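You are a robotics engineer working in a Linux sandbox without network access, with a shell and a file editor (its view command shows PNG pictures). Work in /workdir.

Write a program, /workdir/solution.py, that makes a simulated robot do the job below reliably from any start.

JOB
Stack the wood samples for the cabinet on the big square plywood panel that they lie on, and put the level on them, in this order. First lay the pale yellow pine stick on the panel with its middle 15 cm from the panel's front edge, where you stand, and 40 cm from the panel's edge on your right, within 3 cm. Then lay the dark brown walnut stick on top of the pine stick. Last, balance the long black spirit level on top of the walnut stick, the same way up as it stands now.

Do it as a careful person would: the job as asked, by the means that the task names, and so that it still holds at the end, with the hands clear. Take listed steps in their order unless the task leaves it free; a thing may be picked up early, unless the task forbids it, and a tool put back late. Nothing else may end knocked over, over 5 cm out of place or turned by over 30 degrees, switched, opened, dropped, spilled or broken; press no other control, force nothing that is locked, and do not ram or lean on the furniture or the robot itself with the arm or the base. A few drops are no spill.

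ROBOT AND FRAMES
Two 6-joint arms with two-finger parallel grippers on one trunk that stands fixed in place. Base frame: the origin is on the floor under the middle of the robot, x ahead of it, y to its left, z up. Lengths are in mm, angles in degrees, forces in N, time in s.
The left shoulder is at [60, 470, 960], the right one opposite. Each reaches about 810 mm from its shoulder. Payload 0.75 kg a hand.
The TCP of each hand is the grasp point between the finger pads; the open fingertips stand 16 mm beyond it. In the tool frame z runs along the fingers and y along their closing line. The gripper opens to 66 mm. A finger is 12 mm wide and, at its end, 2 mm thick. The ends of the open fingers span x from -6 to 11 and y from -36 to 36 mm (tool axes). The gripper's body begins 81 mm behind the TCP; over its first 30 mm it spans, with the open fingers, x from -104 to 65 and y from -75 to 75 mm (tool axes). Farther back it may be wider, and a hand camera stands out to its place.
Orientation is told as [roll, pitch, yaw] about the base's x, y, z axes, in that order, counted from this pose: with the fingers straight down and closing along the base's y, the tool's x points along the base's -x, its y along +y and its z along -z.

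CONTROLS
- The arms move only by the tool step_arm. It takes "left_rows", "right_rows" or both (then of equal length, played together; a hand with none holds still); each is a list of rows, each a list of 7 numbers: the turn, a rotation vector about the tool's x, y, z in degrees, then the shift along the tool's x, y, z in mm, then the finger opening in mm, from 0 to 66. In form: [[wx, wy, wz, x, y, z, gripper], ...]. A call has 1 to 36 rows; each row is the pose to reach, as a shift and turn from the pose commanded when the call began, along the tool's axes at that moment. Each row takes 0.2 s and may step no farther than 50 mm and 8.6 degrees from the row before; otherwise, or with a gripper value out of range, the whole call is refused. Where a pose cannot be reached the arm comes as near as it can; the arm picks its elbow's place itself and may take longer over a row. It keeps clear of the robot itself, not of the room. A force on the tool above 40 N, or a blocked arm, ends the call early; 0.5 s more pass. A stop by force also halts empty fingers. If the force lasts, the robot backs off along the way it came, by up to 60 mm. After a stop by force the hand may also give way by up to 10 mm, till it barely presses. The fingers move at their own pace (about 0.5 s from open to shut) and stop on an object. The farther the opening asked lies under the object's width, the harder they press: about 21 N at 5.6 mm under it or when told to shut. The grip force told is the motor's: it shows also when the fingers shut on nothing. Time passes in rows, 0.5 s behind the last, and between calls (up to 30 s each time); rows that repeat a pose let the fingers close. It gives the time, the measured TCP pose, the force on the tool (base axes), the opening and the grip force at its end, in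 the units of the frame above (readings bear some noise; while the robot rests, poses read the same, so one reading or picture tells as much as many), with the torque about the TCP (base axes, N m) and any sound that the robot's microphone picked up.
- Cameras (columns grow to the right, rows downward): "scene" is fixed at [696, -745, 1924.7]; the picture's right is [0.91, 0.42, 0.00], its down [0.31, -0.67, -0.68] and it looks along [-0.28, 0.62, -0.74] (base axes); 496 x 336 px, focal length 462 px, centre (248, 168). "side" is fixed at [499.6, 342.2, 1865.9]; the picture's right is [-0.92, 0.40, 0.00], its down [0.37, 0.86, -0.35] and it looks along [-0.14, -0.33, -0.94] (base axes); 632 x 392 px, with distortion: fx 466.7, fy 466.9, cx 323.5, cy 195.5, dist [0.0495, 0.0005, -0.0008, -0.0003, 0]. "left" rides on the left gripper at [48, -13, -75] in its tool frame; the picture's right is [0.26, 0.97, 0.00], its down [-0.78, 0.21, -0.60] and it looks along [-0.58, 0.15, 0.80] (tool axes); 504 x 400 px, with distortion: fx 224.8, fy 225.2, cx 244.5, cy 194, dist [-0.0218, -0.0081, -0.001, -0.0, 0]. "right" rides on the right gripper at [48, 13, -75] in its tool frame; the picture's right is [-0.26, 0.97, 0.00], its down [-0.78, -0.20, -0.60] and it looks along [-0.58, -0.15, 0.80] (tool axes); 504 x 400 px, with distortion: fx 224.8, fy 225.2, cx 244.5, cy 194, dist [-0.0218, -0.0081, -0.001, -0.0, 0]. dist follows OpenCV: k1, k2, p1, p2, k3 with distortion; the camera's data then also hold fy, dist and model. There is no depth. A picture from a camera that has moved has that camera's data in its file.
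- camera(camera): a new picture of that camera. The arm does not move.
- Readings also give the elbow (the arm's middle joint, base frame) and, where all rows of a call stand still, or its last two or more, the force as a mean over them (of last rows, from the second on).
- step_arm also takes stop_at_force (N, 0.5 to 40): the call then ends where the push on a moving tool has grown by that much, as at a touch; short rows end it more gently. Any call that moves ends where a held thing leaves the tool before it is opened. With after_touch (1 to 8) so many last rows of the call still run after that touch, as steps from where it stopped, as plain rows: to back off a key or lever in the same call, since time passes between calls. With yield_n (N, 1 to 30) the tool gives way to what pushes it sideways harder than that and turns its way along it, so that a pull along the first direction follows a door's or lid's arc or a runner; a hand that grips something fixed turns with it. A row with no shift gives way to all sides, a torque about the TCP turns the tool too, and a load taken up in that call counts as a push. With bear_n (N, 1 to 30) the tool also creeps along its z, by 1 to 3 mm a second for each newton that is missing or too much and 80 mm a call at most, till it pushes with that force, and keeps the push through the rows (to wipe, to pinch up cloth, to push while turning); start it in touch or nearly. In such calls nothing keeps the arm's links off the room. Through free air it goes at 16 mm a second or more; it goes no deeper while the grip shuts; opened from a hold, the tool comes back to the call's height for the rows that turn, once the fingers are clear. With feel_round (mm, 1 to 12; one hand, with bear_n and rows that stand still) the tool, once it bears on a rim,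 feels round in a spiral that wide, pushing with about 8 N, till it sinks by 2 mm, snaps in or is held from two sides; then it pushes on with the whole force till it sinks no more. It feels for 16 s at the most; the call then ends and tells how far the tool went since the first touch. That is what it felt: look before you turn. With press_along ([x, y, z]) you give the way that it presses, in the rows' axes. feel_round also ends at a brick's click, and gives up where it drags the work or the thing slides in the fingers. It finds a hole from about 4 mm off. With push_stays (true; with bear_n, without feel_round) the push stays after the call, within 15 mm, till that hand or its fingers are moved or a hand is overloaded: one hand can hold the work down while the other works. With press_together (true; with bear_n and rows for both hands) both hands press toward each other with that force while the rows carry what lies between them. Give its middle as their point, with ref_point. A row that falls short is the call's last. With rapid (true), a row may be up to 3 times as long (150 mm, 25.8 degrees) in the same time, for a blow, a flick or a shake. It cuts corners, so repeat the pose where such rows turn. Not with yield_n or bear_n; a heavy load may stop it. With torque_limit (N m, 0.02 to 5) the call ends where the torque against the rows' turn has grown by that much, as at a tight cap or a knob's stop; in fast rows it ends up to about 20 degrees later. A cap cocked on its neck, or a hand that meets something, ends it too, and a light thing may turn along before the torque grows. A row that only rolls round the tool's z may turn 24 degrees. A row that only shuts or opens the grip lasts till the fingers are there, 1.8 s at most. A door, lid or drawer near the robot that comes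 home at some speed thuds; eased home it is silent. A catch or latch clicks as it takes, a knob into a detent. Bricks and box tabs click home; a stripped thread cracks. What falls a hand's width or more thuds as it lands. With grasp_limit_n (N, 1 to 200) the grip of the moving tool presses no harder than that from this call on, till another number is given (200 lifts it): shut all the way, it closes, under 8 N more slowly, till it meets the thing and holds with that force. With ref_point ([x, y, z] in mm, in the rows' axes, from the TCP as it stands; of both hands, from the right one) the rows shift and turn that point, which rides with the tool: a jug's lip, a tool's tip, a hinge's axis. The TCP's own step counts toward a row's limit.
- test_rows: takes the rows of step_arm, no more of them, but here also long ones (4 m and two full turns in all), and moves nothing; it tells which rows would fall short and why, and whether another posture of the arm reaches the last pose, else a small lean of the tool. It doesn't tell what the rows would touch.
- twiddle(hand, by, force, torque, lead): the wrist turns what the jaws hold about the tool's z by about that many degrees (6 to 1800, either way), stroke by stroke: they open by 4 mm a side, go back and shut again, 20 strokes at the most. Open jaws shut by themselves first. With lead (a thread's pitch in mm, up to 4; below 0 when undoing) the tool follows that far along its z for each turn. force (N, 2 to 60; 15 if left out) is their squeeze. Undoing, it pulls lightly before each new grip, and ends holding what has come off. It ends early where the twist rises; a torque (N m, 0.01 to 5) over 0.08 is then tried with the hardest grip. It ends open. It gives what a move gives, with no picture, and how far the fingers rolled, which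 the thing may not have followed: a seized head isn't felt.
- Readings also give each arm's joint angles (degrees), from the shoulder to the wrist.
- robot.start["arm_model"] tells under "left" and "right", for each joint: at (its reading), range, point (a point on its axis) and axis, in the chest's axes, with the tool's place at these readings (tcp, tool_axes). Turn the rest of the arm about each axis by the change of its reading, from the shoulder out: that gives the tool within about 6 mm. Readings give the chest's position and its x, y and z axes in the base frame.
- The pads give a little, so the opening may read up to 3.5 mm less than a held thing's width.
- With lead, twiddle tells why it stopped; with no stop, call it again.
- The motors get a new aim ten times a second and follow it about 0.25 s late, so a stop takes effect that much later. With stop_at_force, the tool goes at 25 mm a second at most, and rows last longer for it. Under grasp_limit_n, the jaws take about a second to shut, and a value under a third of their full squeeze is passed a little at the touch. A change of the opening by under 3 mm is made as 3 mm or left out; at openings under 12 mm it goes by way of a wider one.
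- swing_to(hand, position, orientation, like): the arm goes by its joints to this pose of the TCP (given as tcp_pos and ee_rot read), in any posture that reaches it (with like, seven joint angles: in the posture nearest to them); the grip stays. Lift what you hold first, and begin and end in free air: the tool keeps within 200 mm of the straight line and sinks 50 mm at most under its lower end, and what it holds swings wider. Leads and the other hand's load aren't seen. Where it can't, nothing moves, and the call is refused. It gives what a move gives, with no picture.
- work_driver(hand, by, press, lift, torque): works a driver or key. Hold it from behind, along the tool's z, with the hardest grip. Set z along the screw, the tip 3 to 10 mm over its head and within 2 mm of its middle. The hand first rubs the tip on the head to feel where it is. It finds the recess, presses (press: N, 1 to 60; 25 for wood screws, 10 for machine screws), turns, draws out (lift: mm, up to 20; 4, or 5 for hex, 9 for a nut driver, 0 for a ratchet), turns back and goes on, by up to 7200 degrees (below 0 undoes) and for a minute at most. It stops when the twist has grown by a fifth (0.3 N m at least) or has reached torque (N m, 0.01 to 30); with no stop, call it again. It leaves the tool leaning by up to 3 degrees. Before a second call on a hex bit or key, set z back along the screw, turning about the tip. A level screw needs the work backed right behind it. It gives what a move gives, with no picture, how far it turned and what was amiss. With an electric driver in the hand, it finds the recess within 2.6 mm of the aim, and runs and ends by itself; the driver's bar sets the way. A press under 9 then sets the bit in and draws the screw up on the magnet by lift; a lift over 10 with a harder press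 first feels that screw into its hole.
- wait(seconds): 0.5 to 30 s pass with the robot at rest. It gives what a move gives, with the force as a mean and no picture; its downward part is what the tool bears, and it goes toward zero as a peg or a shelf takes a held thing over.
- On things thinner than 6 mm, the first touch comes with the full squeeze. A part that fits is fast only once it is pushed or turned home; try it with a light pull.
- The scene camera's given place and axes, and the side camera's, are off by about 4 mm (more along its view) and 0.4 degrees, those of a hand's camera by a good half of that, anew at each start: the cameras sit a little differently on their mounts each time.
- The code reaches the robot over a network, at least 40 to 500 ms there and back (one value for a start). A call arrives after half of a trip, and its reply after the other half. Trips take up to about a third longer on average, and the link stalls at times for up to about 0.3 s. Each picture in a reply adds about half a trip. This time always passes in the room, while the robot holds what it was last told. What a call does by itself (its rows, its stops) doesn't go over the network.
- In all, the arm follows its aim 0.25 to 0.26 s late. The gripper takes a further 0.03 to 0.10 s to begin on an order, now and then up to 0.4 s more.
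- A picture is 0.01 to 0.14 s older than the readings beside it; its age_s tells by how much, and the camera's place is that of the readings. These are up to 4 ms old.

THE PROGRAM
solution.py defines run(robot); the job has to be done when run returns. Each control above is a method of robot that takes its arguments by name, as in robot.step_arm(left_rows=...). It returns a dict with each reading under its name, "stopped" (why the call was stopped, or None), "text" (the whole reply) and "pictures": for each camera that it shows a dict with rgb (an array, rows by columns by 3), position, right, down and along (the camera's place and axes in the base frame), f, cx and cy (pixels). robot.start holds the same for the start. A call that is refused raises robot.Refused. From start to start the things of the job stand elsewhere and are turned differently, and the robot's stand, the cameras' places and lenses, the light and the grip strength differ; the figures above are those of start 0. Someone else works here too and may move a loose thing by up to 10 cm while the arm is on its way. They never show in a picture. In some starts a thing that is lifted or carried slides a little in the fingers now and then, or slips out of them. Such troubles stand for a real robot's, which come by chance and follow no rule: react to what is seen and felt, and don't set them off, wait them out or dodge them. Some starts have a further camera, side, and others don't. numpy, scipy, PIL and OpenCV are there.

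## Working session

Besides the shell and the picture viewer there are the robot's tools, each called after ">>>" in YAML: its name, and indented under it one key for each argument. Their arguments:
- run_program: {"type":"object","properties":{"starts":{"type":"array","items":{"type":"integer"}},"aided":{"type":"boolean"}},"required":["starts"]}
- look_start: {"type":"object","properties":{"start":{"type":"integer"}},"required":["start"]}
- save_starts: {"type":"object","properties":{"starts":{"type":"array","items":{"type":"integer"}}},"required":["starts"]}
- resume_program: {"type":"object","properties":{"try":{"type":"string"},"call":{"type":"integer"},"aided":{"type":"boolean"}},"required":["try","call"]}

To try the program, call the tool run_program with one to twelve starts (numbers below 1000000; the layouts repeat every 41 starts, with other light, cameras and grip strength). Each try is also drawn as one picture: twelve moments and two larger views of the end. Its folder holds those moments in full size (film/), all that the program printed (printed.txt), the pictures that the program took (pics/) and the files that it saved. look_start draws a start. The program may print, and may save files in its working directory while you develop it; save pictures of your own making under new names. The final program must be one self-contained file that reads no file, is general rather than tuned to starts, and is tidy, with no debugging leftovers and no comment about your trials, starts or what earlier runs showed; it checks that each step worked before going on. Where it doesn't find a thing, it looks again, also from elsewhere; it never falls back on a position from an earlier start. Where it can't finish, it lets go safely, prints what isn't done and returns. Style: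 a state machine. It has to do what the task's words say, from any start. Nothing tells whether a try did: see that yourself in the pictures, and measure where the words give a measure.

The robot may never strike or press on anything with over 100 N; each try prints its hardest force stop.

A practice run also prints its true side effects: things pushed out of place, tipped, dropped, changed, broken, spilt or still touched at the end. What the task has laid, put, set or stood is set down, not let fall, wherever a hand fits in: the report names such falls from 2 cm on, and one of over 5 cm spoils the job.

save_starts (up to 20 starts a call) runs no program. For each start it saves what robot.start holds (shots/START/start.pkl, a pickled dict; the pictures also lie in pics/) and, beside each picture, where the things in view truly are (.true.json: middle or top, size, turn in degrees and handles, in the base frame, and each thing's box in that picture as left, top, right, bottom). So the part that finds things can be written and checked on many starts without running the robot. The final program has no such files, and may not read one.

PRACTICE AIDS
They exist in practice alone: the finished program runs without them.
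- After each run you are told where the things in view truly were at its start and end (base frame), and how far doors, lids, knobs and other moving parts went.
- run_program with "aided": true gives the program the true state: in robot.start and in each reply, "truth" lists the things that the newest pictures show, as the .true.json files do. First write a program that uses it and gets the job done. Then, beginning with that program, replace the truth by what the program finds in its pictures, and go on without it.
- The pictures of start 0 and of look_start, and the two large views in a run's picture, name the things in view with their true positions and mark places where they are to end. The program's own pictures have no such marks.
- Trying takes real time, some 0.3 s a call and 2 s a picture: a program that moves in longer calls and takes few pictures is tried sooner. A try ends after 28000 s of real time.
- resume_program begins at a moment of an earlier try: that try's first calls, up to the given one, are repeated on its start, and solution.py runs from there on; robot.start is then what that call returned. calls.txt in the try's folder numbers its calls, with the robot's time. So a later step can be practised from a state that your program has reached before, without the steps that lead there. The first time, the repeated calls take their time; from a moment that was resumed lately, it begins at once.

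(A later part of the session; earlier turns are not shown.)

View /workdir/v/a.png

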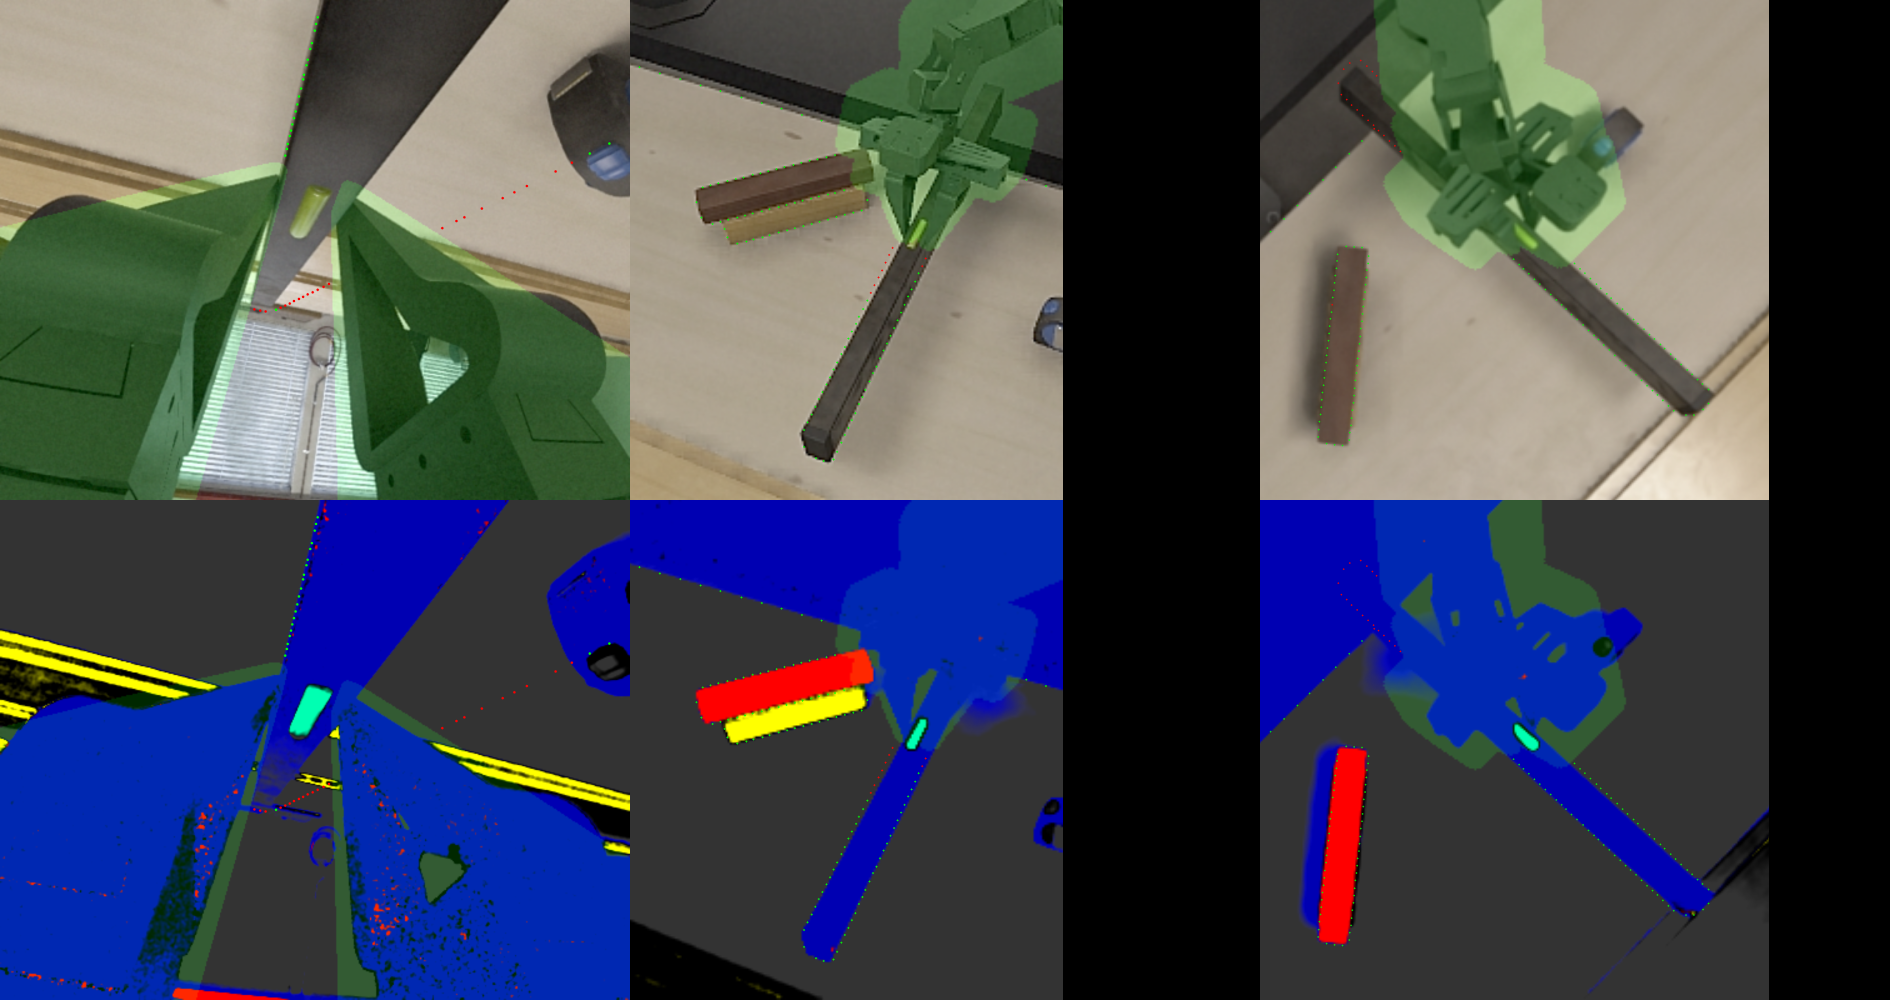

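```bash
cd /workdir && ls && wc -l src/*.py && cat src/a_base.py src/b_vision.py
```

```text
_mod.py
bench.py
build.sh
colstat.py
data.py
dev.py
devrun.py
dump.py
dump2.py
exp1.py
exp2.py
gaps.py
lib0.py
mont.py
pics
plot.py
reach.py
rec.py
replay.py
runs
seg.py
shots
solution.py
src
start0
summ.py
t1.py
t10.py
t2.py
t3.py
t4.py
t5.py
t6.py
t7.py
t8.py
t9.py
v
  140 src/a_base.py
  399 src/b_vision.py
  205 src/c_arm.py
  194 src/d_world.py
  314 src/e_plan.py
  252 src/f_job.py
 1504 total
"""Stack the pine stick, the walnut stick and the spirit level on the plywood panel.

Lengths are in mm and angles in degrees.  Poses are 4x4 matrices in the base frame.  A thing's
own x runs along its length and its z points up.
"""
import contextlib
import functools
import heapq
import itertools
from dataclasses import dataclass, replace
from enum import Enum, auto

import cv2
import numpy as np
from scipy.spatial.transform import Rotation

ORDER = ("pine", "walnut", "level")
SIZES = {"pine": (170.0, 39.0, 46.0), "walnut": (204.0, 32.0, 30.5), "level": (472.0, 24.0, 46.0)}
PANEL_SIDE = 1525.0
PANEL_TOP = 932.0
GOAL_ON_PANEL = (150.0, 400.0)  # from the front edge, from the right edge
HANDS = ("left", "right")
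FULL_OPENING = 66.0

UP = np.array([0.0, 0.0, 1.0])
FINGERS_DOWN = np.diag([-1.0, 1.0, -1.0])
END_FOR_END = np.diag([-1.0, -1.0, 1.0, 1.0])


# ---------------------------------------------------------------- geometry

def turn(vector):
    return Rotation.from_rotvec(vector, degrees=True).as_matrix()


def turn_of(matrix):
    return Rotation.from_matrix(matrix).as_rotvec(degrees=True)


def make_pose(position, axes=None):
    pose = np.eye(4)
    pose[:3, 3] = position
    if axes is not None:
        pose[:3, :3] = axes
    return pose


def flat_pose(x, y, z, yaw):
    """An upright pose, or many if arrays are given."""
    x, y, z, yaw = np.broadcast_arrays(x, y, z, np.radians(yaw))
    poses = np.zeros(x.shape + (4, 4))
    poses[..., 0, 0] = poses[..., 1, 1] = np.cos(yaw)
    poses[..., 1, 0], poses[..., 0, 1] = np.sin(yaw), -np.sin(yaw)
    poses[..., 2, 2] = poses[..., 3, 3] = 1.0
    poses[..., :3, 3] = np.stack([x, y, z], -1)
    return poses


def inverse(pose):
    return make_pose(-pose[:3, :3].T @ pose[:3, 3], pose[:3, :3].T)


def carry(pose, points):
    """Points given in the axes of a pose, or of each of many poses, in the base frame."""
    if pose.ndim == 2:
        return points @ pose[:3, :3].T + pose[:3, 3]
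    return points @ pose[..., :3, :3].swapaxes(-1, -2) + pose[..., None, :3, 3]


def nudged(pose, change):
    """The pose shifted by change[:3] and turned about its own origin by change[3:]."""
    return make_pose(pose[:3, 3] + change[:3], turn(change[3:]) @ pose[:3, :3])


def raised(pose, height):
    return make_pose(pose[:3, 3] + height * UP, pose[:3, :3])


def at_height(pose, z):
    return raised(pose, z - pose[2, 3])


def change_between(start, end):
    return np.r_[end[:3, 3] - start[:3, 3], turn_of(end[:3, :3] @ start[:3, :3].T)]


def yaw_of(pose):
    return np.degrees(np.arctan2(pose[..., 1, 0], pose[..., 0, 0]))


def wrap(angle, period=360.0):
    return (angle + period / 2) % period - period / 2


def ramp(value, zero, one):
    return np.clip((value - zero) / (one - zero), 0.0, 1.0)


def box_corners(low, high):
    return np.array(list(itertools.product(*zip(low, high))), float)


@dataclass(eq=False)
class Thing:
    name: str
    size: np.ndarray
    pose: np.ndarray

    @property
    def middle(self):
        return self.pose[:3, 3]

    @property
    def top(self):
        return self.corners()[:, 2].max()

    @property
    def bottom(self):
        return self.corners()[:, 2].min()

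    def corners(self):
        return carry(self.pose, box_corners(-self.size / 2, self.size / 2))

    def at(self, pose):
        return Thing(self.name, self.size, pose)

    def underside(self, margin=0.0):
        """Points all over the underside, widened by a margin, in the thing's own axes."""
        length, width = self.size[:2] / 2 + margin
        along = np.linspace(-length, length, int(length / 12) + 1)
        across = (-width, 0.0, width) if margin else (-width, width)
        return np.array(list(itertools.product(along, across, (-self.size[2] / 2,))))

    def offset_on(self, other):
        """The middle's place in the other thing's axes, counted from the middle of its top."""
        return carry(inverse(other.pose), self.middle) - UP * (other.size[2] + self.size[2]) / 2

    def lies_on(self, other):
        along, across, height = self.offset_on(other)
        return abs(along) < other.size[0] / 2 and abs(across) < other.size[1] / 2 + 3 and abs(height) < 8


# ---------------------------------------------------------------- pictures

def finger_corners(side, opening):
    """Corners of a hull round one finger, in tool axes."""
    rings = ((17, -3, 8, 0, 3), (-55, -36, 22, 7, 32), (-80, -42, 26, 7, 34))
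    return np.vstack([box_corners((x0, side * (opening / 2 + y0), z), (x1, side * (opening / 2 + y1), z))
                      for z, x0, x1, y0, y1 in rings])


def sample(image, pixels):
    """Bilinear values of an image at pixels of any shape (..., 2)."""
    flat = np.ascontiguousarray(pixels, np.float32).reshape(-1, 2)
    padded = np.zeros((-(-max(len(flat), 1) // 1024) * 1024, 2), np.float32)
    padded[:len(flat)] = flat
    values = cv2.remap(image, padded.reshape(-1, 1024, 2), None, cv2.INTER_LINEAR,
                       borderMode=cv2.BORDER_REPLICATE)
    return values.reshape((-1,) + image.shape[2:])[:len(flat)].reshape(pixels.shape[:-1] + image.shape[2:])


def camera_pose(picture):
    axes = np.array([picture["right"], picture["down"], picture["along"]]).T
    return make_pose(picture["position"], Rotation.from_matrix(axes).as_matrix())


class View:
    """A picture, its colour classes, and the pose of the mount that its camera rides on.

    The mount of a hand camera is the tool; a fixed camera is its own mount.
    """

    def __init__(self, name, picture, on_mount):
        self.name = name
        self.rgb = picture["rgb"].astype(np.float32)
        self.focal = np.array([picture["f"], picture.get("fy", picture["f"])])
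        self.centre = np.array([picture["cx"], picture["cy"]]) - 0.5
        self.dist = np.asarray(picture.get("dist", np.zeros(5)), float)
        self.on_mount = on_mount
        self.told = camera_pose(picture) @ inverse(on_mount)
        self.mount = self.told
        self.clear = np.ones(self.rgb.shape[:2], np.float32)
        self.classes = {}

    @property
    def camera(self):
        return self.mount @ self.on_mount

    def project(self, points, camera=None):
        """Pixels of points; those that the lens cannot take in get a pixel far outside."""
        local = carry(np.linalg.inv(self.camera if camera is None else camera), points)
        depth = np.maximum(local[..., 2], 1e-3)
        x, y = local[..., 0] / depth, local[..., 1] / depth
        valid = (local[..., 2] > 5) & (x * x + y * y < 3.2)
        x, y = x * valid, y * valid
        k1, k2, p1, p2, k3 = self.dist
        r2 = x * x + y * y
        scale = 1 + r2 * (k1 + r2 * (k2 + r2 * k3))
        bent = np.stack([x * scale + 2 * p1 * x * y + p2 * (r2 + 2 * x * x),
                         y * scale + p1 * (r2 + 2 * y * y) + 2 * p2 * x * y], -1)
        return np.where(valid[..., None], bent * self.focal + self.centre, -1e4)

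    def shows(self, pixels, border=3):
        height, width = self.clear.shape
        inside = ((pixels >= border) & (pixels < (width - border, height - border))).all(-1)
        return inside & (sample(self.clear, pixels) > 0.5)

    def hide(self, corners, margin):
        """Mark the picture of a convex part of the robot as hidden."""
        mix = np.linspace(0, 1, 9)[:, None, None, None]
        pixels = self.project(mix * corners[:, None] + (1 - mix) * corners[None]).reshape(-1, 2)
        pixels = pixels[pixels[:, 0] > -1e3]
        if len(pixels) > 2:
            hull = cv2.convexHull(np.round(pixels).astype(np.int32))
            cv2.fillConvexPoly(self.clear, hull, 0)
            cv2.polylines(self.clear, [hull], True, 0, 2 * margin + 1)

    def fill_patches(self):
        """Take light spots within a small patch of something else for part of it, not for bare panel."""
        other = ((self.classes["panel"] < 0.4) & (self.clear > 0)).astype(np.uint8)
        for contour in cv2.findContours(other, cv2.RETR_LIST, cv2.CHAIN_APPROX_SIMPLE)[0]:
            if max(cv2.boundingRect(contour)[2:]) < 70:
                cv2.fillConvexPoly(self.classes["panel"], cv2.convexHull(contour), 0)

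    def classify(self):
        """Sort the pixels by their colour relative to the bare panel's, which cancels the light."""
        smooth = cv2.GaussianBlur(self.rgb, (0, 0), 0.8) + 2
        ground = np.stack(np.meshgrid(np.arange(260, 700, 8), np.arange(-700, 700, 8), PANEL_TOP), -1)
        pixels = self.project(ground.reshape(-1, 3))
        colours = sample(smooth, pixels[self.shows(pixels)])
        if len(colours) < 50:
            colours = smooth[::4, ::4].reshape(-1, 3)
        colours = colours[colours[:, 1] > 0.65 * np.percentile(colours[:, 1], 90)]
        blueness = np.log(colours[:, 2] / colours[:, 0])
        self.white = np.median(colours[blueness > np.percentile(blueness, 80) - 0.08], 0)
        red, light, blue = np.moveaxis(np.log(smooth / self.white), -1, 0)
        red, blue = red - light, blue - light
        vial = ramp(-red, 0.03, 0.09) * ramp(-blue, 0.12, 0.3) * ramp(light, -1.0, -0.7)
        grey = ramp(np.abs(red), 0.15, 0.08) * ramp(blue, -0.25, -0.12)
        self.classes = {
            "pine": ramp(-blue, 0.24, 0.33) * ramp(red, 0.0, 0.05) * ramp(red + 0.5 * blue, 0.06, 0.0)
            * ramp(light, -2.2, -1.8),
            "walnut": ramp(red, 0.08, 0.16) * ramp(red + 0.5 * blue, 0.03, 0.1) * ramp(light, -0.35, -0.6),
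            "level": np.maximum(grey * ramp(light, -0.4, -0.7), vial),
            "vial": vial,
            "panel": ramp(light, -0.75, -0.45) * ramp(blue, -0.17, -0.09) * ramp(red, 0.13, 0.07),
        }
        self.classes["bare"] = self.classes["panel"] * ramp(light, -0.4, -0.25)
        self.classes = {name: value.astype(np.float32) for name, value in self.classes.items()}


# ---------------------------------------------------------------- outlines

def outline_edges(thing, eye):
    """The edges that bound a thing as seen from the eye, as (start, end, a point inside)."""
    if thing.name == "panel":
        corner, back, left = carry(thing.pose, np.array([[0, 0, 0], [330, 0, 0], [0, PANEL_SIDE, 0.0]]))
        inside = carry(thing.pose, np.array([40.0, 40.0, 0.0])) - corner
        return [(corner, back, inside), (corner, left, inside)]
    half = thing.size / 2
    local_eye = carry(inverse(thing.pose), eye)
    edges = []
    for along in range(3):
        a, b = (along + 1) % 3, (along + 2) % 3
        for sign_a, sign_b in itertools.product((-1, 1), repeat=2):
            if (sign_a * local_eye[a] > half[a]) != (sign_b * local_eye[b] > half[b]):
                ends = np.zeros((2, 3))
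                ends[:, along] = -half[along], half[along]
                ends[:, a], ends[:, b] = sign_a * half[a], sign_b * half[b]
                inward = -thing.pose[:3, :3] @ ends.mean(0)
                edges.append((*carry(thing.pose, ends), inward))
    return edges


def blocked(eye, points, thing):
    """Which lines of sight from the eye to the points pass through the thing."""
    into = inverse(thing.pose)
    start = carry(into, eye)
    rays = carry(into, points) - start
    rays[np.abs(rays) < 1e-9] = 1e-9
    hits = (np.array([[[-1.0]], [[1.0]]]) * (thing.size / 2 + 1.0) - start) / rays
    enter, leave = hits.min(0).max(-1), hits.max(0).min(-1)
    return (enter < leave) & (leave > 0) & (enter < 0.995)


def outline(view, thing, others, spacing=4.0):
    """Visible points on a thing's outline: where they are, their pixels, outward normals and worth.

    A normal's length is the unit in which its edge is sought: a pixel, or more close to the lens.
    """
    eye = view.camera[:3, 3]
    found = [np.zeros((0, 8))]
    for start, end, inward in outline_edges(thing, eye):
        length = np.linalg.norm(end - start)
        points = np.linspace(start, end, int(length / 1.5))
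        pixels = view.project(points)
        tangents = view.project(points + (end - start) / length) - pixels
        speeds = np.linalg.norm(tangents, axis=1)
        usable = view.shows(pixels) & (speeds > 0.02) & (speeds < 50)
        units = np.clip(0.6 * view.focal[0] / np.linalg.norm(points - eye, axis=1), 1.0, 4.0)
        run = np.cumsum(1.5 * np.where(usable, speeds, 0) / units)
        step = spacing * (2.5 if thing.name == "panel" else 1.0)
        keep = usable & (np.diff(np.floor(run / step), prepend=0) > 0) & (run > 2) & (run < run[-1] - 2)
        points, pixels, tangents = points[keep], pixels[keep], tangents[keep] / speeds[keep, None]
        normals = tangents[:, ::-1] * (1, -1) * units[keep, None]
        towards = view.project(points + inward / np.linalg.norm(inward)) - pixels
        normals *= -np.sign((normals * towards).sum(1))[:, None]
        # The level's shadow, which falls toward the robot, is as dark as the level itself.
        shaded = thing.name == "level" and inward[0] > 0.25 * np.linalg.norm(inward[:2])
        found.append(np.c_[points, pixels, normals, np.full(len(points), 0.1 if shaded else 1.0)])
    found = np.vstack(found)
    pixel_size = np.linalg.norm(found[:, :3] - eye, axis=1, keepdims=True) / view.focal[0]
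    inside = found[:, :3] - 2.5 * pixel_size * found[:, 5:7] @ view.camera[:3, :2].T
    for other in others:
        if other.name not in (thing.name, "panel"):
            free = ~blocked(eye, found[:, :3], other) & ~blocked(eye, inside, other)
            found, inside = found[free], inside[free]
    return np.split(found, [3, 5, 7], 1)


def class_step(view, name, pixels, normals):
    """How clearly the thing's colour ends at these pixels (-1 to 1)."""
    depths = np.array([1.5, 3.0])[:, None] * normals[..., None, :]
    inner = sample(view.classes[name], pixels[..., None, :] - depths).mean(-1)
    outer = sample(view.classes[name], pixels[..., None, :] + depths).mean(-1)
    return inner - outer


def find_edges(view, name, pixels, normals, reach):
    """For each outline point, the offset along its normal of the real edge, and its weight."""
    offsets = np.arange(-reach, reach + 0.1, 0.5)
    line = pixels[:, None] + offsets[:, None] * normals[:, None]
    normal = normals[:, None]
    rows = np.arange(len(pixels))
    nearness = np.exp(-0.5 * (offsets / reach) ** 2)
    seen = view.shows(line, 2) & view.shows(line + 2 * normal, 0) & view.shows(line - 2 * normal, 0)
    step = class_step(view, name, line, normal) * seen
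    if reach > 4:
        best = (step * nearness).argmax(1)
        return offsets[best], ramp(step[rows, best], 0.3, 0.7)
    along = normal[..., ::-1] * (1, -1)
    change = sum(sample(view.rgb, line + shift * along + 0.75 * normal)
                 - sample(view.rgb, line + shift * along - 0.75 * normal) for shift in (-1.3, 0, 1.3))
    strength = np.linalg.norm(change / (3 * view.white), axis=-1) * seen
    best = np.clip((strength * nearness * (step > 0.15)).argmax(1), 1, len(offsets) - 2)
    before, peak, after = (strength[rows, best + k] for k in (-1, 0, 1))
    fine = np.clip(0.25 * (after - before) / np.maximum(2 * peak - before - after, 1e-4), -0.5, 0.5)
    return offsets[best] + fine, ramp(step[rows, best], 0.15, 0.5) * ramp(peak, 0.04, 0.12)


def edge_rows(view, points, pixels, normals, pivot):
    """How the points' offsets along their normals change with a shift and a turn about the pivot."""
    slopes = np.stack([((view.project(points + 0.1 * axis) - pixels) * normals).sum(1) * 10
                       for axis in np.eye(3)], 1) / (normals ** 2).sum(1, keepdims=True)
    return np.hstack([slopes, np.radians(np.cross(points - pivot, slopes))])


def spread(shift, angle, axes=np.eye(3)):
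    """Information matrix of a pose that is known to within these deviations along the axes."""
    both = np.kron(np.eye(2), axes)
    return both @ np.diag(1 / np.r_[np.broadcast_to(shift, 3), np.broadcast_to(angle, 3)] ** 2) @ both.T


def fit(views, things, priors, reaches=(12, 9, 6, 3, 3, 2.5), grips=()):
    """Move the things and the camera mounts till the outlines lie on the edges in the pictures.

    priors maps each name to (pose, information).  A grip (hand, thing, pose in the tool,
    information) ties a held thing to the mount of that hand's camera.
    """
    names = [view.name for view in views] + [thing.name for thing in things]
    block = {name: slice(6 * i, 6 * i + 6) for i, name in enumerate(names)}
    for reach in reaches:
        poses = {view.name: view.mount for view in views} | {thing.name: thing.pose for thing in things}
        matrix, vector = np.zeros((6 * len(names),) * 2), np.zeros(6 * len(names))
        for name in names:
            pose, information = priors[name]
            matrix[block[name], block[name]] += information
            vector[block[name]] += information @ change_between(poses[name], pose)
        for hand, name, in_tool, information in grips:
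            rows = np.zeros((6, len(vector)))
            rows[:, block[name]], rows[:, block[hand]] = np.eye(6), -np.eye(6)
            rows[:3, block[hand]][:, 3:] = np.radians(np.cross(np.eye(3), poses[name][:3, 3] - poses[hand][:3, 3]))
            matrix += rows.T @ information @ rows
            vector += rows.T @ information @ change_between(poses[name], poses[hand] @ in_tool)
        measured = []
        for view, thing in itertools.product(views, things):
            points, pixels, normals, worth = outline(view, thing, things)
            if len(points):
                offsets, weights = find_edges(view, thing.name, pixels, normals, reach)
                rows = np.zeros((len(points), len(vector)))
                rows[:, block[thing.name]] = edge_rows(view, points, pixels, normals, thing.middle)
                rows[:, block[view.name]] = -edge_rows(view, points, pixels, normals, view.mount[:3, 3])
                measured.append(np.c_[rows, offsets, weights * worth[:, 0]])
        measured = np.vstack(measured + [np.zeros((0, len(vector) + 2))])
        rows, offsets, weights = measured[:, :-2], measured[:, -2], measured[:, -1]
        noise = max(1.0, reach / 4)
        step = np.zeros(len(vector))
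        for tolerance in (reach, reach / 2, reach / 4, reach / 4):
            weighted = rows.T * weights / (1 + ((offsets - rows @ step) / tolerance) ** 2) / noise ** 2
            total = matrix + weighted @ rows
            step = np.linalg.solve(total, vector + weighted @ offsets)
        for view in views:
            view.mount = nudged(view.mount, step[block[view.name]])
        for thing in things:
            thing.pose = nudged(thing.pose, step[block[thing.name]])
    covariance = np.linalg.inv(total)
    return {name: covariance[block[name], block[name]] for name in names}


def on_edge(view, name, pixels, normals):
    """Which outline points lie on an edge of the thing's colour."""
    offsets, weights = find_edges(view, name, pixels, normals, 3)
    return (weights > 0.3) & (np.abs(offsets) < 1.6)


def agreement(view, thing, others):
    """How many outline points of the thing the view should show, and how many it does show."""
    _, pixels, normals, worth = outline(view, thing, others)
    return np.array([worth.sum(), worth[on_edge(view, thing.name, pixels, normals)].sum()])


def vacated(view, thing, others):
    """Along how much of the thing's back the view shows bare panel instead."""
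    along = np.arange(-thing.size[0] / 2 + 6, thing.size[0] / 2 - 5, 2.0)
    points = carry(thing.pose, np.c_[along, np.zeros((len(along), 2))] + UP * thing.size[2] / 4)
    pixels = view.project(points)
    seen = view.shows(pixels)
    for other in others:
        if other.name not in (thing.name, "panel"):
            seen &= ~blocked(view.camera[:3, 3], points, other)
    return 2.0 * np.sum(seen & (sample(view.classes["bare"], pixels) > 0.5))


def aim_camera(view, things, information):
    """Move a hand camera's mount, within its doubt, to where the outlines fit the picture best."""
    outlines = [(thing.name, *outline(view, thing, things, 10.0)) for thing in things]
    root = np.linalg.cholesky(np.linalg.inv(information))
    random = np.random.default_rng(0)
    leaders = np.zeros((1, 6))
    for scatter, blur in ((1.2, 5.0), (0.5, 4.0), (0.25, 2.5), (0.12, 1.5)):
        draws = np.vstack([leaders, random.choice(leaders, 1500) + scatter * random.standard_normal((1500, 6))])
        changes = draws @ root.T
        mounts = np.tile(np.eye(4), (len(draws), 1, 1))
        mounts[:, :3, :3] = turn(changes[:, 3:]) @ view.mount[:3, :3]
        mounts[:, :3, 3] = view.mount[:3, 3] + changes[:, :3]
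        scores = -0.3 * (draws ** 2).sum(1)
        for name, points, _, normals, worth in outlines:
            pixels = view.project(points, mounts @ view.on_mount)
            depth = 1.5 * blur * normals / np.linalg.norm(normals, axis=1, keepdims=True)
            inner, outer = sample(cv2.GaussianBlur(view.classes[name], (0, 0), blur),
                                  np.stack([pixels - depth, pixels + depth]))
            scores += ((inner - outer) * view.shows(pixels)) @ worth[:, 0]
        leaders = draws[np.argsort(-scores)[:12]]
    view.mount = nudged(view.mount, root @ leaders[0])


# ---------------------------------------------------------------- searching the panel

CELL = 4.0
GRID = np.stack(np.meshgrid(np.arange(60, 960, CELL), np.arange(-1000, 900, CELL), indexing="ij"), -1)


def plan_view(views, name, heights, blend=np.mean):
    """Map from above of where the views show a colour at all of the heights; -1 where none can tell."""
    maps = []
    for view in views:
        pixels = [view.project(np.dstack([GRID, np.full(GRID.shape[:2], z)])) for z in heights]
        unseen = ~np.all([view.shows(p, 1) for p in pixels], 0)
        maps.append(np.ma.array(np.min([sample(view.classes[name], p) for p in pixels], 0), mask=unseen))
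    return blend(np.ma.array(maps), 0).filled(-1).astype(np.float32)


def footprints(things, margin):
    """Map from above of how high the things stand over the panel, each widened by a margin."""
    heights = np.zeros(GRID.shape[:2], np.float32)
    for thing in sorted(things, key=lambda thing: thing.top):
        half = thing.size / 2 + (margin, margin, 0)
        cells = (carry(thing.pose, box_corners(-half, half))[:, :2] - GRID[0, 0]) / CELL
        hull = cv2.convexHull(np.round(16 * cells[:, ::-1]).astype(np.int32))
        cv2.fillConvexPoly(heights, hull, float(thing.top - PANEL_TOP), shift=4)
    return heights


def look_up(plan, points):
    """The values of a map from above under points."""
    cells = np.rint((points[..., :2] - GRID[0, 0]) / CELL).astype(int)
    return plan[np.clip(cells[..., 0], 0, plan.shape[0] - 1), np.clip(cells[..., 1], 0, plan.shape[1] - 1)]


def best_match(image, pattern, yaws, bonus=0.0):
    """Where and how turned a pattern(along, across) -> weights fits a plan view best."""
    best = (-np.inf, 0.0, 0.0, 0.0)
    steps = np.arange(-70, 71) * CELL
    x, y = np.meshgrid(steps, steps, indexing="ij")
    for yaw in yaws:
        cos, sin = np.cos(np.radians(yaw)), np.sin(np.radians(yaw))
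        kernel = pattern(x * cos + y * sin, y * cos - x * sin).astype(np.float32)
        scores = cv2.filter2D(image, -1, kernel, borderType=cv2.BORDER_CONSTANT) + bonus
        cell = np.unravel_index(scores.argmax(), scores.shape)
        best = max(best, (float(scores[cell]), *GRID[cell], float(yaw)))
    return best


def search_thing(views, name, size, foot):
    """The best place for a thing of this size that rests at this height, and how well it fits."""
    def pattern(along, across):
        gap = np.maximum(np.abs(along) - size[0] / 2, np.abs(across) - size[1] / 2)
        inside, ring = gap < -2, (gap > 5) & (gap < 18)
        return inside / inside.sum() - ring / ring.sum()

    image = plan_view(views, name, (foot + 4, foot + size[2] - 3))
    image[image < 0] = 0.3
    bonus = 0.0
    if name == "level":
        vial = np.maximum(plan_view(views, "vial", (foot + size[2],)), 0)
        bonus = 0.3 * ramp(cv2.GaussianBlur(vial, (0, 0), 3.0), 0.0, 0.15)
    score, x, y, yaw = best_match(image, pattern, np.arange(0, 180, 2.5 if name == "level" else 5), bonus)
    return score, Thing(name, np.array(size), flat_pose(x, y, foot + size[2] / 2, yaw))


def search_panel(views):
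    """The panel, with its origin at its front right corner and its x running back from the robot."""
    image = plan_view(views, "panel", (PANEL_TOP,))
    image = np.pad(np.where(image < 0, 0, 2 * image - 1), 1)
    best = (-np.inf,)
    for yaw in np.arange(-30, 30.1, 1.0):
        turned = GRID @ flat_pose(0, 0, 0, yaw)[:2, :2].T
        bare = sample(image, ((turned - GRID[0, 0]) / CELL + 1)[..., ::-1])
        rise = np.convolve(bare.sum(1), np.repeat([1, -1], 6), "same")
        row = int(rise[:100].argmax())
        if rise[row] > best[0]:
            best = (rise[row], yaw, row, bare[row + 2:row + 35].mean(0))
    _, yaw, row, strip = best
    sums = np.r_[0, np.cumsum(strip)]
    columns = np.arange(len(strip))
    cover = sums[np.minimum(columns + int(PANEL_SIDE / CELL), len(strip))] - sums[columns]
    column = int((cover + 1e-4 * columns).argmax())
    corner = make_pose((*(GRID[row, column] - CELL / 2), 0))
    return Thing("panel", np.zeros(3), flat_pose(0, 0, PANEL_TOP, yaw) @ corner)
```

```bash
cd /workdir && cat src/c_arm.py src/d_world.py
```

```text
# ---------------------------------------------------------------- arms

SAFE_SPAN = 585.0  # from the shoulder to the wrist; the arm is straight at about 605


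def tool_axes(heading, pitch=0.0):
    """Fingers down, leaning by pitch toward the heading."""
    return Rotation.from_euler("ZY", [heading, -pitch], degrees=True).as_matrix() @ FINGERS_DOWN


def heading_of(tool):
    return np.degrees(np.arctan2(-tool[..., 0, 1], tool[..., 1, 1]))


@functools.lru_cache(maxsize=None)
def gripper_points(opening):
    """Points all over the fingers and just under the gripper's body, in tool axes."""
    points = []
    for side in (-1, 1):
        tip, root, top = finger_corners(side, opening).reshape(3, 8, 3)[:, ::2]
        points += [tip + share * (root - tip) for share in (0, 0.15, 0.3, 0.5, 0.75, 1)] + [top]
    for xs, ys in ((np.linspace(-50, 40, 4), np.linspace(-75, 75, 7)), ((-104, -77, 65), (-40, -13, 13, 40))):
        points.append(list(itertools.product(xs, ys, (-73.0,))))
    return np.vstack(points)


class Arm:
    """One arm: its readings, how far the tool truly lies from them, and what it holds."""

    def __init__(self, hand, start):
        self.hand = hand
        model = start["arm_model"][hand]
        joints = np.array(model["point"])
        self.shoulder = joints[1] + start["chest position"]
        self.upper = np.linalg.norm(joints[3] - joints[1])
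        self.fore = np.linalg.norm(joints[5] - joints[3])
        self.tool_length = np.linalg.norm(model["tcp"] - joints[5])
        self.outward = np.sign(self.shoulder[1])
        self.parked = make_pose((*self.shoulder[:2] + (160, 130 * self.outward), PANEL_TOP + 220), tool_axes(0))
        self.error = np.zeros(6)
        self.doubt = np.linalg.inv(spread(9.0, 2.5))
        self.opening = FULL_OPENING
        self.held = None
        self.in_tool = None
        self.read(start)
        self.checked_at = self.reading
        self.camera_in_tool = inverse(self.reading) @ camera_pose(start["pictures"][hand])

    def read(self, reply):
        angles = Rotation.from_euler("xyz", reply[self.hand + "_ee_rot"], degrees=True)
        self.reading = make_pose(reply[self.hand + "_tcp_pos"], angles.as_matrix() @ FINGERS_DOWN)
        self.width = reply[self.hand + "_width"]
        self.lift_force = reply[self.hand + "_ft_force"][2]
        self.elbow = np.array(reply[self.hand + "_elbow"])
        if self.held:
            self.held.pose = self.tool @ self.in_tool

    @property
    def tool(self):
        return nudged(self.reading, self.error)

    def reading_for(self, tool):
        """The reading at which the tool truly has this pose, as far as the arm reaches."""
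        reading = make_pose(tool[:3, 3] - self.error[:3], turn(-self.error[3:]) @ tool[:3, :3])
        return self.pulled_in(reading, SAFE_SPAN + 7)

    def grips(self, thing):
        return -5 < self.width - thing.size[1] < 5

    def take_up(self, thing):
        """The fingers have shut on a thing, which has squared it up between their pads."""
        in_tool = inverse(self.tool) @ thing.pose
        across = in_tool[:3, 1]
        square = Rotation.align_vectors([(0, np.sign(across[1]), 0)], [across])[0].as_matrix()
        grasp_point = carry(inverse(in_tool), np.zeros(3)) * (1, 0, 1)
        self.in_tool = make_pose(np.zeros(3), square @ in_tool[:3, :3]) @ make_pose(-grasp_point)
        self.held = thing
        thing.pose = self.tool @ self.in_tool

    def prior(self):
        """What is known of the tool's true pose; the error drifts as the posture changes."""
        moved = change_between(self.checked_at, self.reading)
        change = min(1.0, np.linalg.norm(moved[:3]) / 250 + np.linalg.norm(moved[3:]) / 120)
        return self.tool, np.linalg.inv(self.doubt + np.linalg.inv(spread(1 + 4 * change, 0.2 + 0.9 * change)))

    def wrist(self, tools):
        return tools[..., :3, 3] - self.tool_length * tools[..., :3, 2]

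    def twist(self, tools):
        """Heading of the tool, counted from the direction in which the arm points."""
        out = self.wrist(tools) - self.shoulder
        return wrap(heading_of(tools) - np.degrees(np.arctan2(out[..., 1], out[..., 0])))

    def slack(self, tools):
        """By how much poses lie within reach and within the joints' ranges (mm; below 0: beyond)."""
        out = self.wrist(tools) - self.shoulder
        span, flat = np.linalg.norm(out, axis=-1), np.linalg.norm(out[..., :2], axis=-1)
        cosine = (span ** 2 + self.fore ** 2 - self.upper ** 2) / (2 * span * self.fore)
        slope = np.arctan2(out[..., 2], flat) - np.arccos(np.clip(cosine, -1, 1))
        fingers = tools[..., :3, 2]
        level = (out[..., :2] * fingers[..., :2]).sum(-1) / flat
        bend = np.degrees(np.arccos(np.clip(np.cos(slope) * level + np.sin(slope) * fingers[..., 2], -1, 1)))
        return np.min([SAFE_SPAN - span, flat - 130, 3 * (124 - bend), 3 * (bend - 20),
                       3 * (140 - np.abs(self.twist(tools)))], 0)

    def pulled_in(self, tools, span=SAFE_SPAN):
        """The poses, drawn level toward the shoulder where the wrist would lie beyond this span."""
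        out = self.wrist(tools) - self.shoulder
        flat = np.linalg.norm(out[..., :2], axis=-1, keepdims=True)
        allowed = np.sqrt(np.maximum(span ** 2 - out[..., 2:] ** 2, 0))
        tools = tools.copy()
        tools[..., :2, 3] -= out[..., :2] * np.maximum(1 - allowed / flat, 0)
        return tools

    def between(self, start, end, step, angle):
        """Poses from start (left out) to end, turning the way round that the wrist allows."""
        swing = wrap(heading_of(end) - heading_of(start))
        swing += 360 * np.round((self.twist(end) - self.twist(start) - swing) / 360)
        rest = turn_of((turn(swing * UP) @ start[:3, :3]).T @ end[:3, :3])
        shift = end[:3, 3] - start[:3, 3]
        count = int(np.ceil(max(np.linalg.norm(shift) / step, (abs(swing) + np.linalg.norm(rest)) / angle, 1)))
        shares = np.arange(1, count + 1)[:, None] / count
        poses = np.tile(np.eye(4), (count, 1, 1))
        poses[:, :3, 3] = start[:3, 3] + shares * shift
        poses[:, :3, :3] = turn(shares * swing * UP) @ start[:3, :3] @ turn(shares * rest)
        return poses

    def through(self, start, waypoints, step, angle):
        return np.vstack([self.between(a, b, step, angle) for a, b in zip([start, *waypoints], waypoints)])

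    def hulls(self, with_links):
        """Convex pieces that together enclose the arm."""
        pieces = [carry(self.tool, finger_corners(side, self.width)) for side in (-1, 1)]
        if with_links:
            pieces += [carry(self.tool, box_corners(low, high)) for low, high in (
                ((-50, -78, -130), (35, 78, -75)), ((-108, -35, -145), (65, 35, -70)),
                ((-35, -35, -230), (35, 35, -110)))]
            for a, b in ((self.shoulder, self.elbow), (self.elbow, self.wrist(self.tool))):
                pieces.append(np.vstack([box_corners(end - 38, end + 38) for end in (a, b)]))
        return pieces


class Upset(Exception):
    """A step did not go as planned; the robot has to make itself safe and look again."""


class Body:
    """The robot: moves the arms to true poses and takes pictures."""

    def __init__(self, robot):
        self.robot = robot
        self.arms = {hand: Arm(hand, robot.start) for hand in HANDS}
        self.fixed_cameras = [name for name in robot.start["pictures"] if name not in HANDS]

    def play(self, arm, poses, rests=1):
        """Play true poses in one call.  The rows count from where the tool is, so that each call
        makes up for what the soft joints have left of the last."""
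        steps = [inverse(arm.reading) @ arm.reading_for(pose) for pose in [*poses] + [poses[-1]] * rests]
        rows = [[float(value) for value in (*turn_of(step[:3, :3]), *step[:3, 3], arm.opening)] for step in steps]
        try:
            reply = self.robot.step_arm(**{arm.hand + "_rows": rows})
        except self.robot.Refused as refusal:
            raise Upset(f"a move of the {arm.hand} arm was refused: {refusal}") from None
        for each in self.arms.values():
            each.read(reply)
        trouble = reply["stopped"] or next((key for key in reply if "out of reach" in key), None)
        if trouble:
            raise Upset(f"the {arm.hand} arm stopped: {trouble}")

    def move(self, arm, waypoints, step=25.0, angle=5.0, rows=12):
        poses = arm.through(arm.tool, waypoints, step, angle)
        for chunk in np.array_split(poses, -(-len(poses) // rows)):
            self.play(arm, chunk)

    def miss(self, arm, target):
        """How far the tool is from a pose; a degree counts as 2.5 mm."""
        left = change_between(arm.reading, arm.reading_for(target))
        return max(np.linalg.norm(left[:3]), 2.5 * np.linalg.norm(left[3:]))

    def settle(self, arm, target, tolerance=2.5, tries=3):
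        for _ in range(tries):
            if self.miss(arm, target) > tolerance:
                self.move(arm, [target], 10.0, 3.0)

    def rise(self, arm, z, step=15.0):
        """Go straight up till the tool really is at this height."""
        target = at_height(arm.tool, z + 3)
        for _ in range(4):
            if arm.tool[2, 3] < z - 3:
                self.move(arm, [target], step)

    def grip(self, arm, opening):
        arm.opening = opening
        self.play(arm, [arm.tool], rests=3)

    def view(self, name):
        picture = self.robot.camera(camera=name)["pictures"][name]
        if name not in HANDS:
            return View(name, picture, np.eye(4))
        arm = self.arms[name]
        view = View(name, picture, arm.camera_in_tool)
        arm.reading = view.told
        return view


# ---------------------------------------------------------------- what is where

LOW_OBSTACLE, TALL_OBSTACLE = 45.0, 72.0
WELL_SEEN = 0.65  # share of an outline that a picture shows if the thing is there


def resting(pose, shift, angle):
    """Prior for a thing that lies flat at a known height."""
    return pose, spread((shift, shift, 0.1), (0.05, 0.05, angle))


class World:
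    """Keeps track of the things, the panel, and the errors of the cameras and arms."""

    def __init__(self, body):
        self.body = body
        self.things = {}
        self.panel = None
        self.corner_seen = False
        self.mounts = {}
        self.obstacles = np.zeros(GRID.shape[:2], np.float32)
        self.in_sight = np.zeros(GRID.shape[:2], bool)

    @property
    def goal(self):
        return carry(self.panel.pose, np.array([*GOAL_ON_PANEL, 0.0]))

    @property
    def complete(self):
        return len(self.things) == len(ORDER) and bool(self.mounts)

    def everything(self):
        return [*self.things.values(), self.panel]

    def take(self, names):
        views = [self.body.view(name) for name in names]
        for view in views:
            own = self.body.arms.get(view.name)
            view.mount = own.tool if own else self.mounts.get(view.name, view.told)
            for arm in self.body.arms.values():
                for hull in arm.hulls(with_links=arm is not own):
                    view.hide(hull, 3)
            view.classify()
        return views

    def camera_prior(self, view):
        if view.name in HANDS:
            return self.body.arms[view.name].prior()
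        if view.name in self.mounts:
            return self.mounts[view.name], spread(0.05, 0.005)
        return view.told, spread((2, 2, 3), 0.35, view.told[:3, :3])

    def aim(self, view):
        arm = self.body.arms[view.name]
        aim_camera(view, [thing for thing in self.everything() if thing is not arm.held], arm.prior()[1])

    def adopt(self, view, covariances):
        arm = self.body.arms[view.name]
        arm.error = change_between(arm.reading, view.mount)
        arm.doubt, arm.checked_at = covariances[view.name], arm.reading

    def match(self, views, thing):
        """How many outline points of a thing the views should show, and the share that they do."""
        due, found = sum((agreement(view, thing, self.everything()) for view in views), np.zeros(2))
        return due, found / max(due, 1.0)

    def covered(self, thing):
        return any(other.lies_on(thing) for other in self.things.values())

    def credit(self, views, thing):
        """How well the views bear a thing out (0 to 1).  What lies under another shows little."""
        if any(vacated(view, thing, self.everything()) > 10 for view in views):
            return 0.0
        due, share = self.match(views, thing)
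        return max(share, WELL_SEEN) if self.covered(thing) or due < 12 else share

    def refine(self, views):
        priors = {view.name: self.camera_prior(view) for view in views}
        priors |= {name: resting(thing.pose, *((1, 0.4) if self.covered(thing) else (10, 4)))
                   for name, thing in self.things.items()}
        priors["panel"] = resting(self.panel.pose, *((0.3, 0.05) if self.mounts else (20, 3)))
        return fit(views, self.everything(), priors, (6, 6, 3, 3, 2.5))

    def places_for(self, views, name):
        """Where a thing may be: on the panel, on others or under one; the pine on either face."""
        length, width, height = SIZES[name]
        sizes, feet = [SIZES[name]], {PANEL_TOP}
        others = [thing for thing in self.things.values() if thing.name != name]
        stacked = PANEL_TOP + sum(SIZES[lower][2] for lower in ORDER[:ORDER.index(name)])
        if self.mounts:
            sizes += [(length, height, width)] * (name == "pine")
            feet |= {round(foot) for foot in [stacked] + [other.top for other in others]}
        for size in sizes:
            for foot in feet:
                score, thing = search_thing(views, name, size, foot)
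                if score > 0.4 and self.match(views, thing)[0] > 12:
                    yield thing
            for other, foot in itertools.product(others, {PANEL_TOP, stacked}):
                if abs(other.bottom - foot - size[2]) < 3:
                    yield Thing(name, np.array(size), at_height(other.pose, foot + size[2] / 2))

    def find(self, views, name):
        """Put the thing at the place that the views bear out best; forget it if they bear out none."""
        known = self.things
        found = [(self.credit(views, known[name]) + 0.1, known[name])] if name in known else []
        for thing in list(self.places_for(views, name)):
            self.things = {key: other.at(other.pose) for key, other in known.items()} | {name: thing}
            self.refine(views)
            found.append((self.credit(views, thing), thing))
        credit, thing = max(found, key=lambda entry: entry[0], default=(0.0, None))
        self.things = {key: other for key, other in (known | {name: thing}).items() if key != name or credit > 0.6}

    def survey(self, arm=None):
        """Find the panel and the things with the fixed cameras, and with this arm's camera."""
        views = self.take(self.body.fixed_cameras + ([arm.hand] if arm else []))
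        if arm and self.panel:
            self.aim(views[-1])
        if not self.corner_seen:
            self.panel = search_panel(views)
        self.refine(views)
        for name in 2 * ORDER[::-1]:
            if name not in self.things or self.credit(views, self.things[name]) < WELL_SEEN:
                self.find(views, name)
        covariances = self.refine(views)
        self.corner_seen = self.corner_seen or self.shows_corner(views)
        if len(self.things) == len(ORDER):
            self.map_obstacles(views)
            if self.corner_seen and len(views) > 1:
                self.mounts |= {view.name: view.mount for view in views if view.name not in HANDS}
        if arm:
            self.adopt(views[-1], covariances)

    def shows_corner(self, views):
        """Whether the views show enough of both the panel's front edge and its right edge."""
        counts = np.zeros(2)
        for view in views:
            points, pixels, normals, _ = outline(view, self.panel, self.everything())
            on_panel = carry(inverse(self.panel.pose), points[on_edge(view, "panel", pixels, normals)])
            counts += np.sum(on_panel[:, :2] > 1, 0)
        return counts[0] >= 4 and counts[1] >= 12

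    def map_obstacles(self, views):
        """Map whatever else stands on the panel: places that no view shows bare, at several heights."""
        for view in views:
            for thing in self.things.values():
                view.hide(thing.corners(), 2)
            view.fill_patches()
        bare = [plan_view(views, "panel", (PANEL_TOP + height,), np.max) for height in (2, 15, 45)]
        free = np.logical_or.accumulate([shown > 0.4 for shown in bare])
        taken = np.logical_or.accumulate([shown >= 0 for shown in bare]) & ~free
        on_panel = carry(inverse(self.panel.pose), np.dstack([GRID, np.zeros(GRID.shape[:2])]))[..., :2]
        within = np.all((on_panel > 20) & (on_panel < PANEL_SIDE - 20), -1)
        taken &= within & (footprints(self.things.values(), 12) == 0)
        low = cv2.morphologyEx(taken[1].astype(np.uint8), cv2.MORPH_OPEN, np.ones((3, 3)))
        _, labels, stats, _ = cv2.connectedComponentsWithStats(low)
        low = (low > 0) & (stats[labels, cv2.CC_STAT_AREA] * CELL ** 2 > 1000)
        self.obstacles = np.where(low, np.where(taken[2], TALL_OBSTACLE, LOW_OBSTACLE), 0).astype(np.float32)
        for label in np.flatnonzero(stats[1:, cv2.CC_STAT_WIDTH] * CELL > 250) + 1:
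            # Boards lie across the panel; they may go on where they are out of sight.
            behind = on_panel[..., 0] > np.percentile(on_panel[labels == label, 0], 1)
            self.obstacles = np.maximum(self.obstacles, np.float32(LOW_OBSTACLE) * behind)
        self.in_sight = (bare[0] >= 0) | (footprints(self.things.values(), 60) > 0)

    def look(self, arm, sought, fixed=True):
        """Find the arm's true pose among the things, and the pose of the thing that it seeks or holds.

        Returns the names of the things that are not where they were.
        """
        views = self.take([arm.hand] + (self.body.fixed_cameras if fixed else []))
        priors = {view.name: self.camera_prior(view) for view in views}
        priors |= {name: resting(thing.pose, 2, 0.7) for name, thing in self.things.items()}
        priors["panel"] = resting(self.panel.pose, 0.3, 0.05)
        self.aim(views[0])
        grips = []
        if arm.held:
            sought.pose = views[0].mount @ arm.in_tool
            priors[sought.name] = (sought.pose, spread(100, 50))
            grips = [(arm.hand, sought.name, arm.in_tool, spread((3, 2, 3), (0.7, 1.5, 1), sought.pose[:3, :3]))]
        covariances = fit(views, self.everything(), priors, grips=grips)
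        moved = [name for name, thing in self.things.items()
                 if self.is_gone(views if thing is sought else views[1:], thing)]
        if not moved:
            self.adopt(views[0], covariances)
            if arm.held:
                arm.in_tool = inverse(arm.tool) @ sought.pose
        return moved

    def is_gone(self, views, thing):
        fixed = [view for view in views if view.name not in HANDS]
        due, share = self.match(views, thing)
        return ((due > 25 and share < 0.35 and not self.covered(thing))
                or any(vacated(view, thing, self.everything()) > 14 for view in fixed))
```

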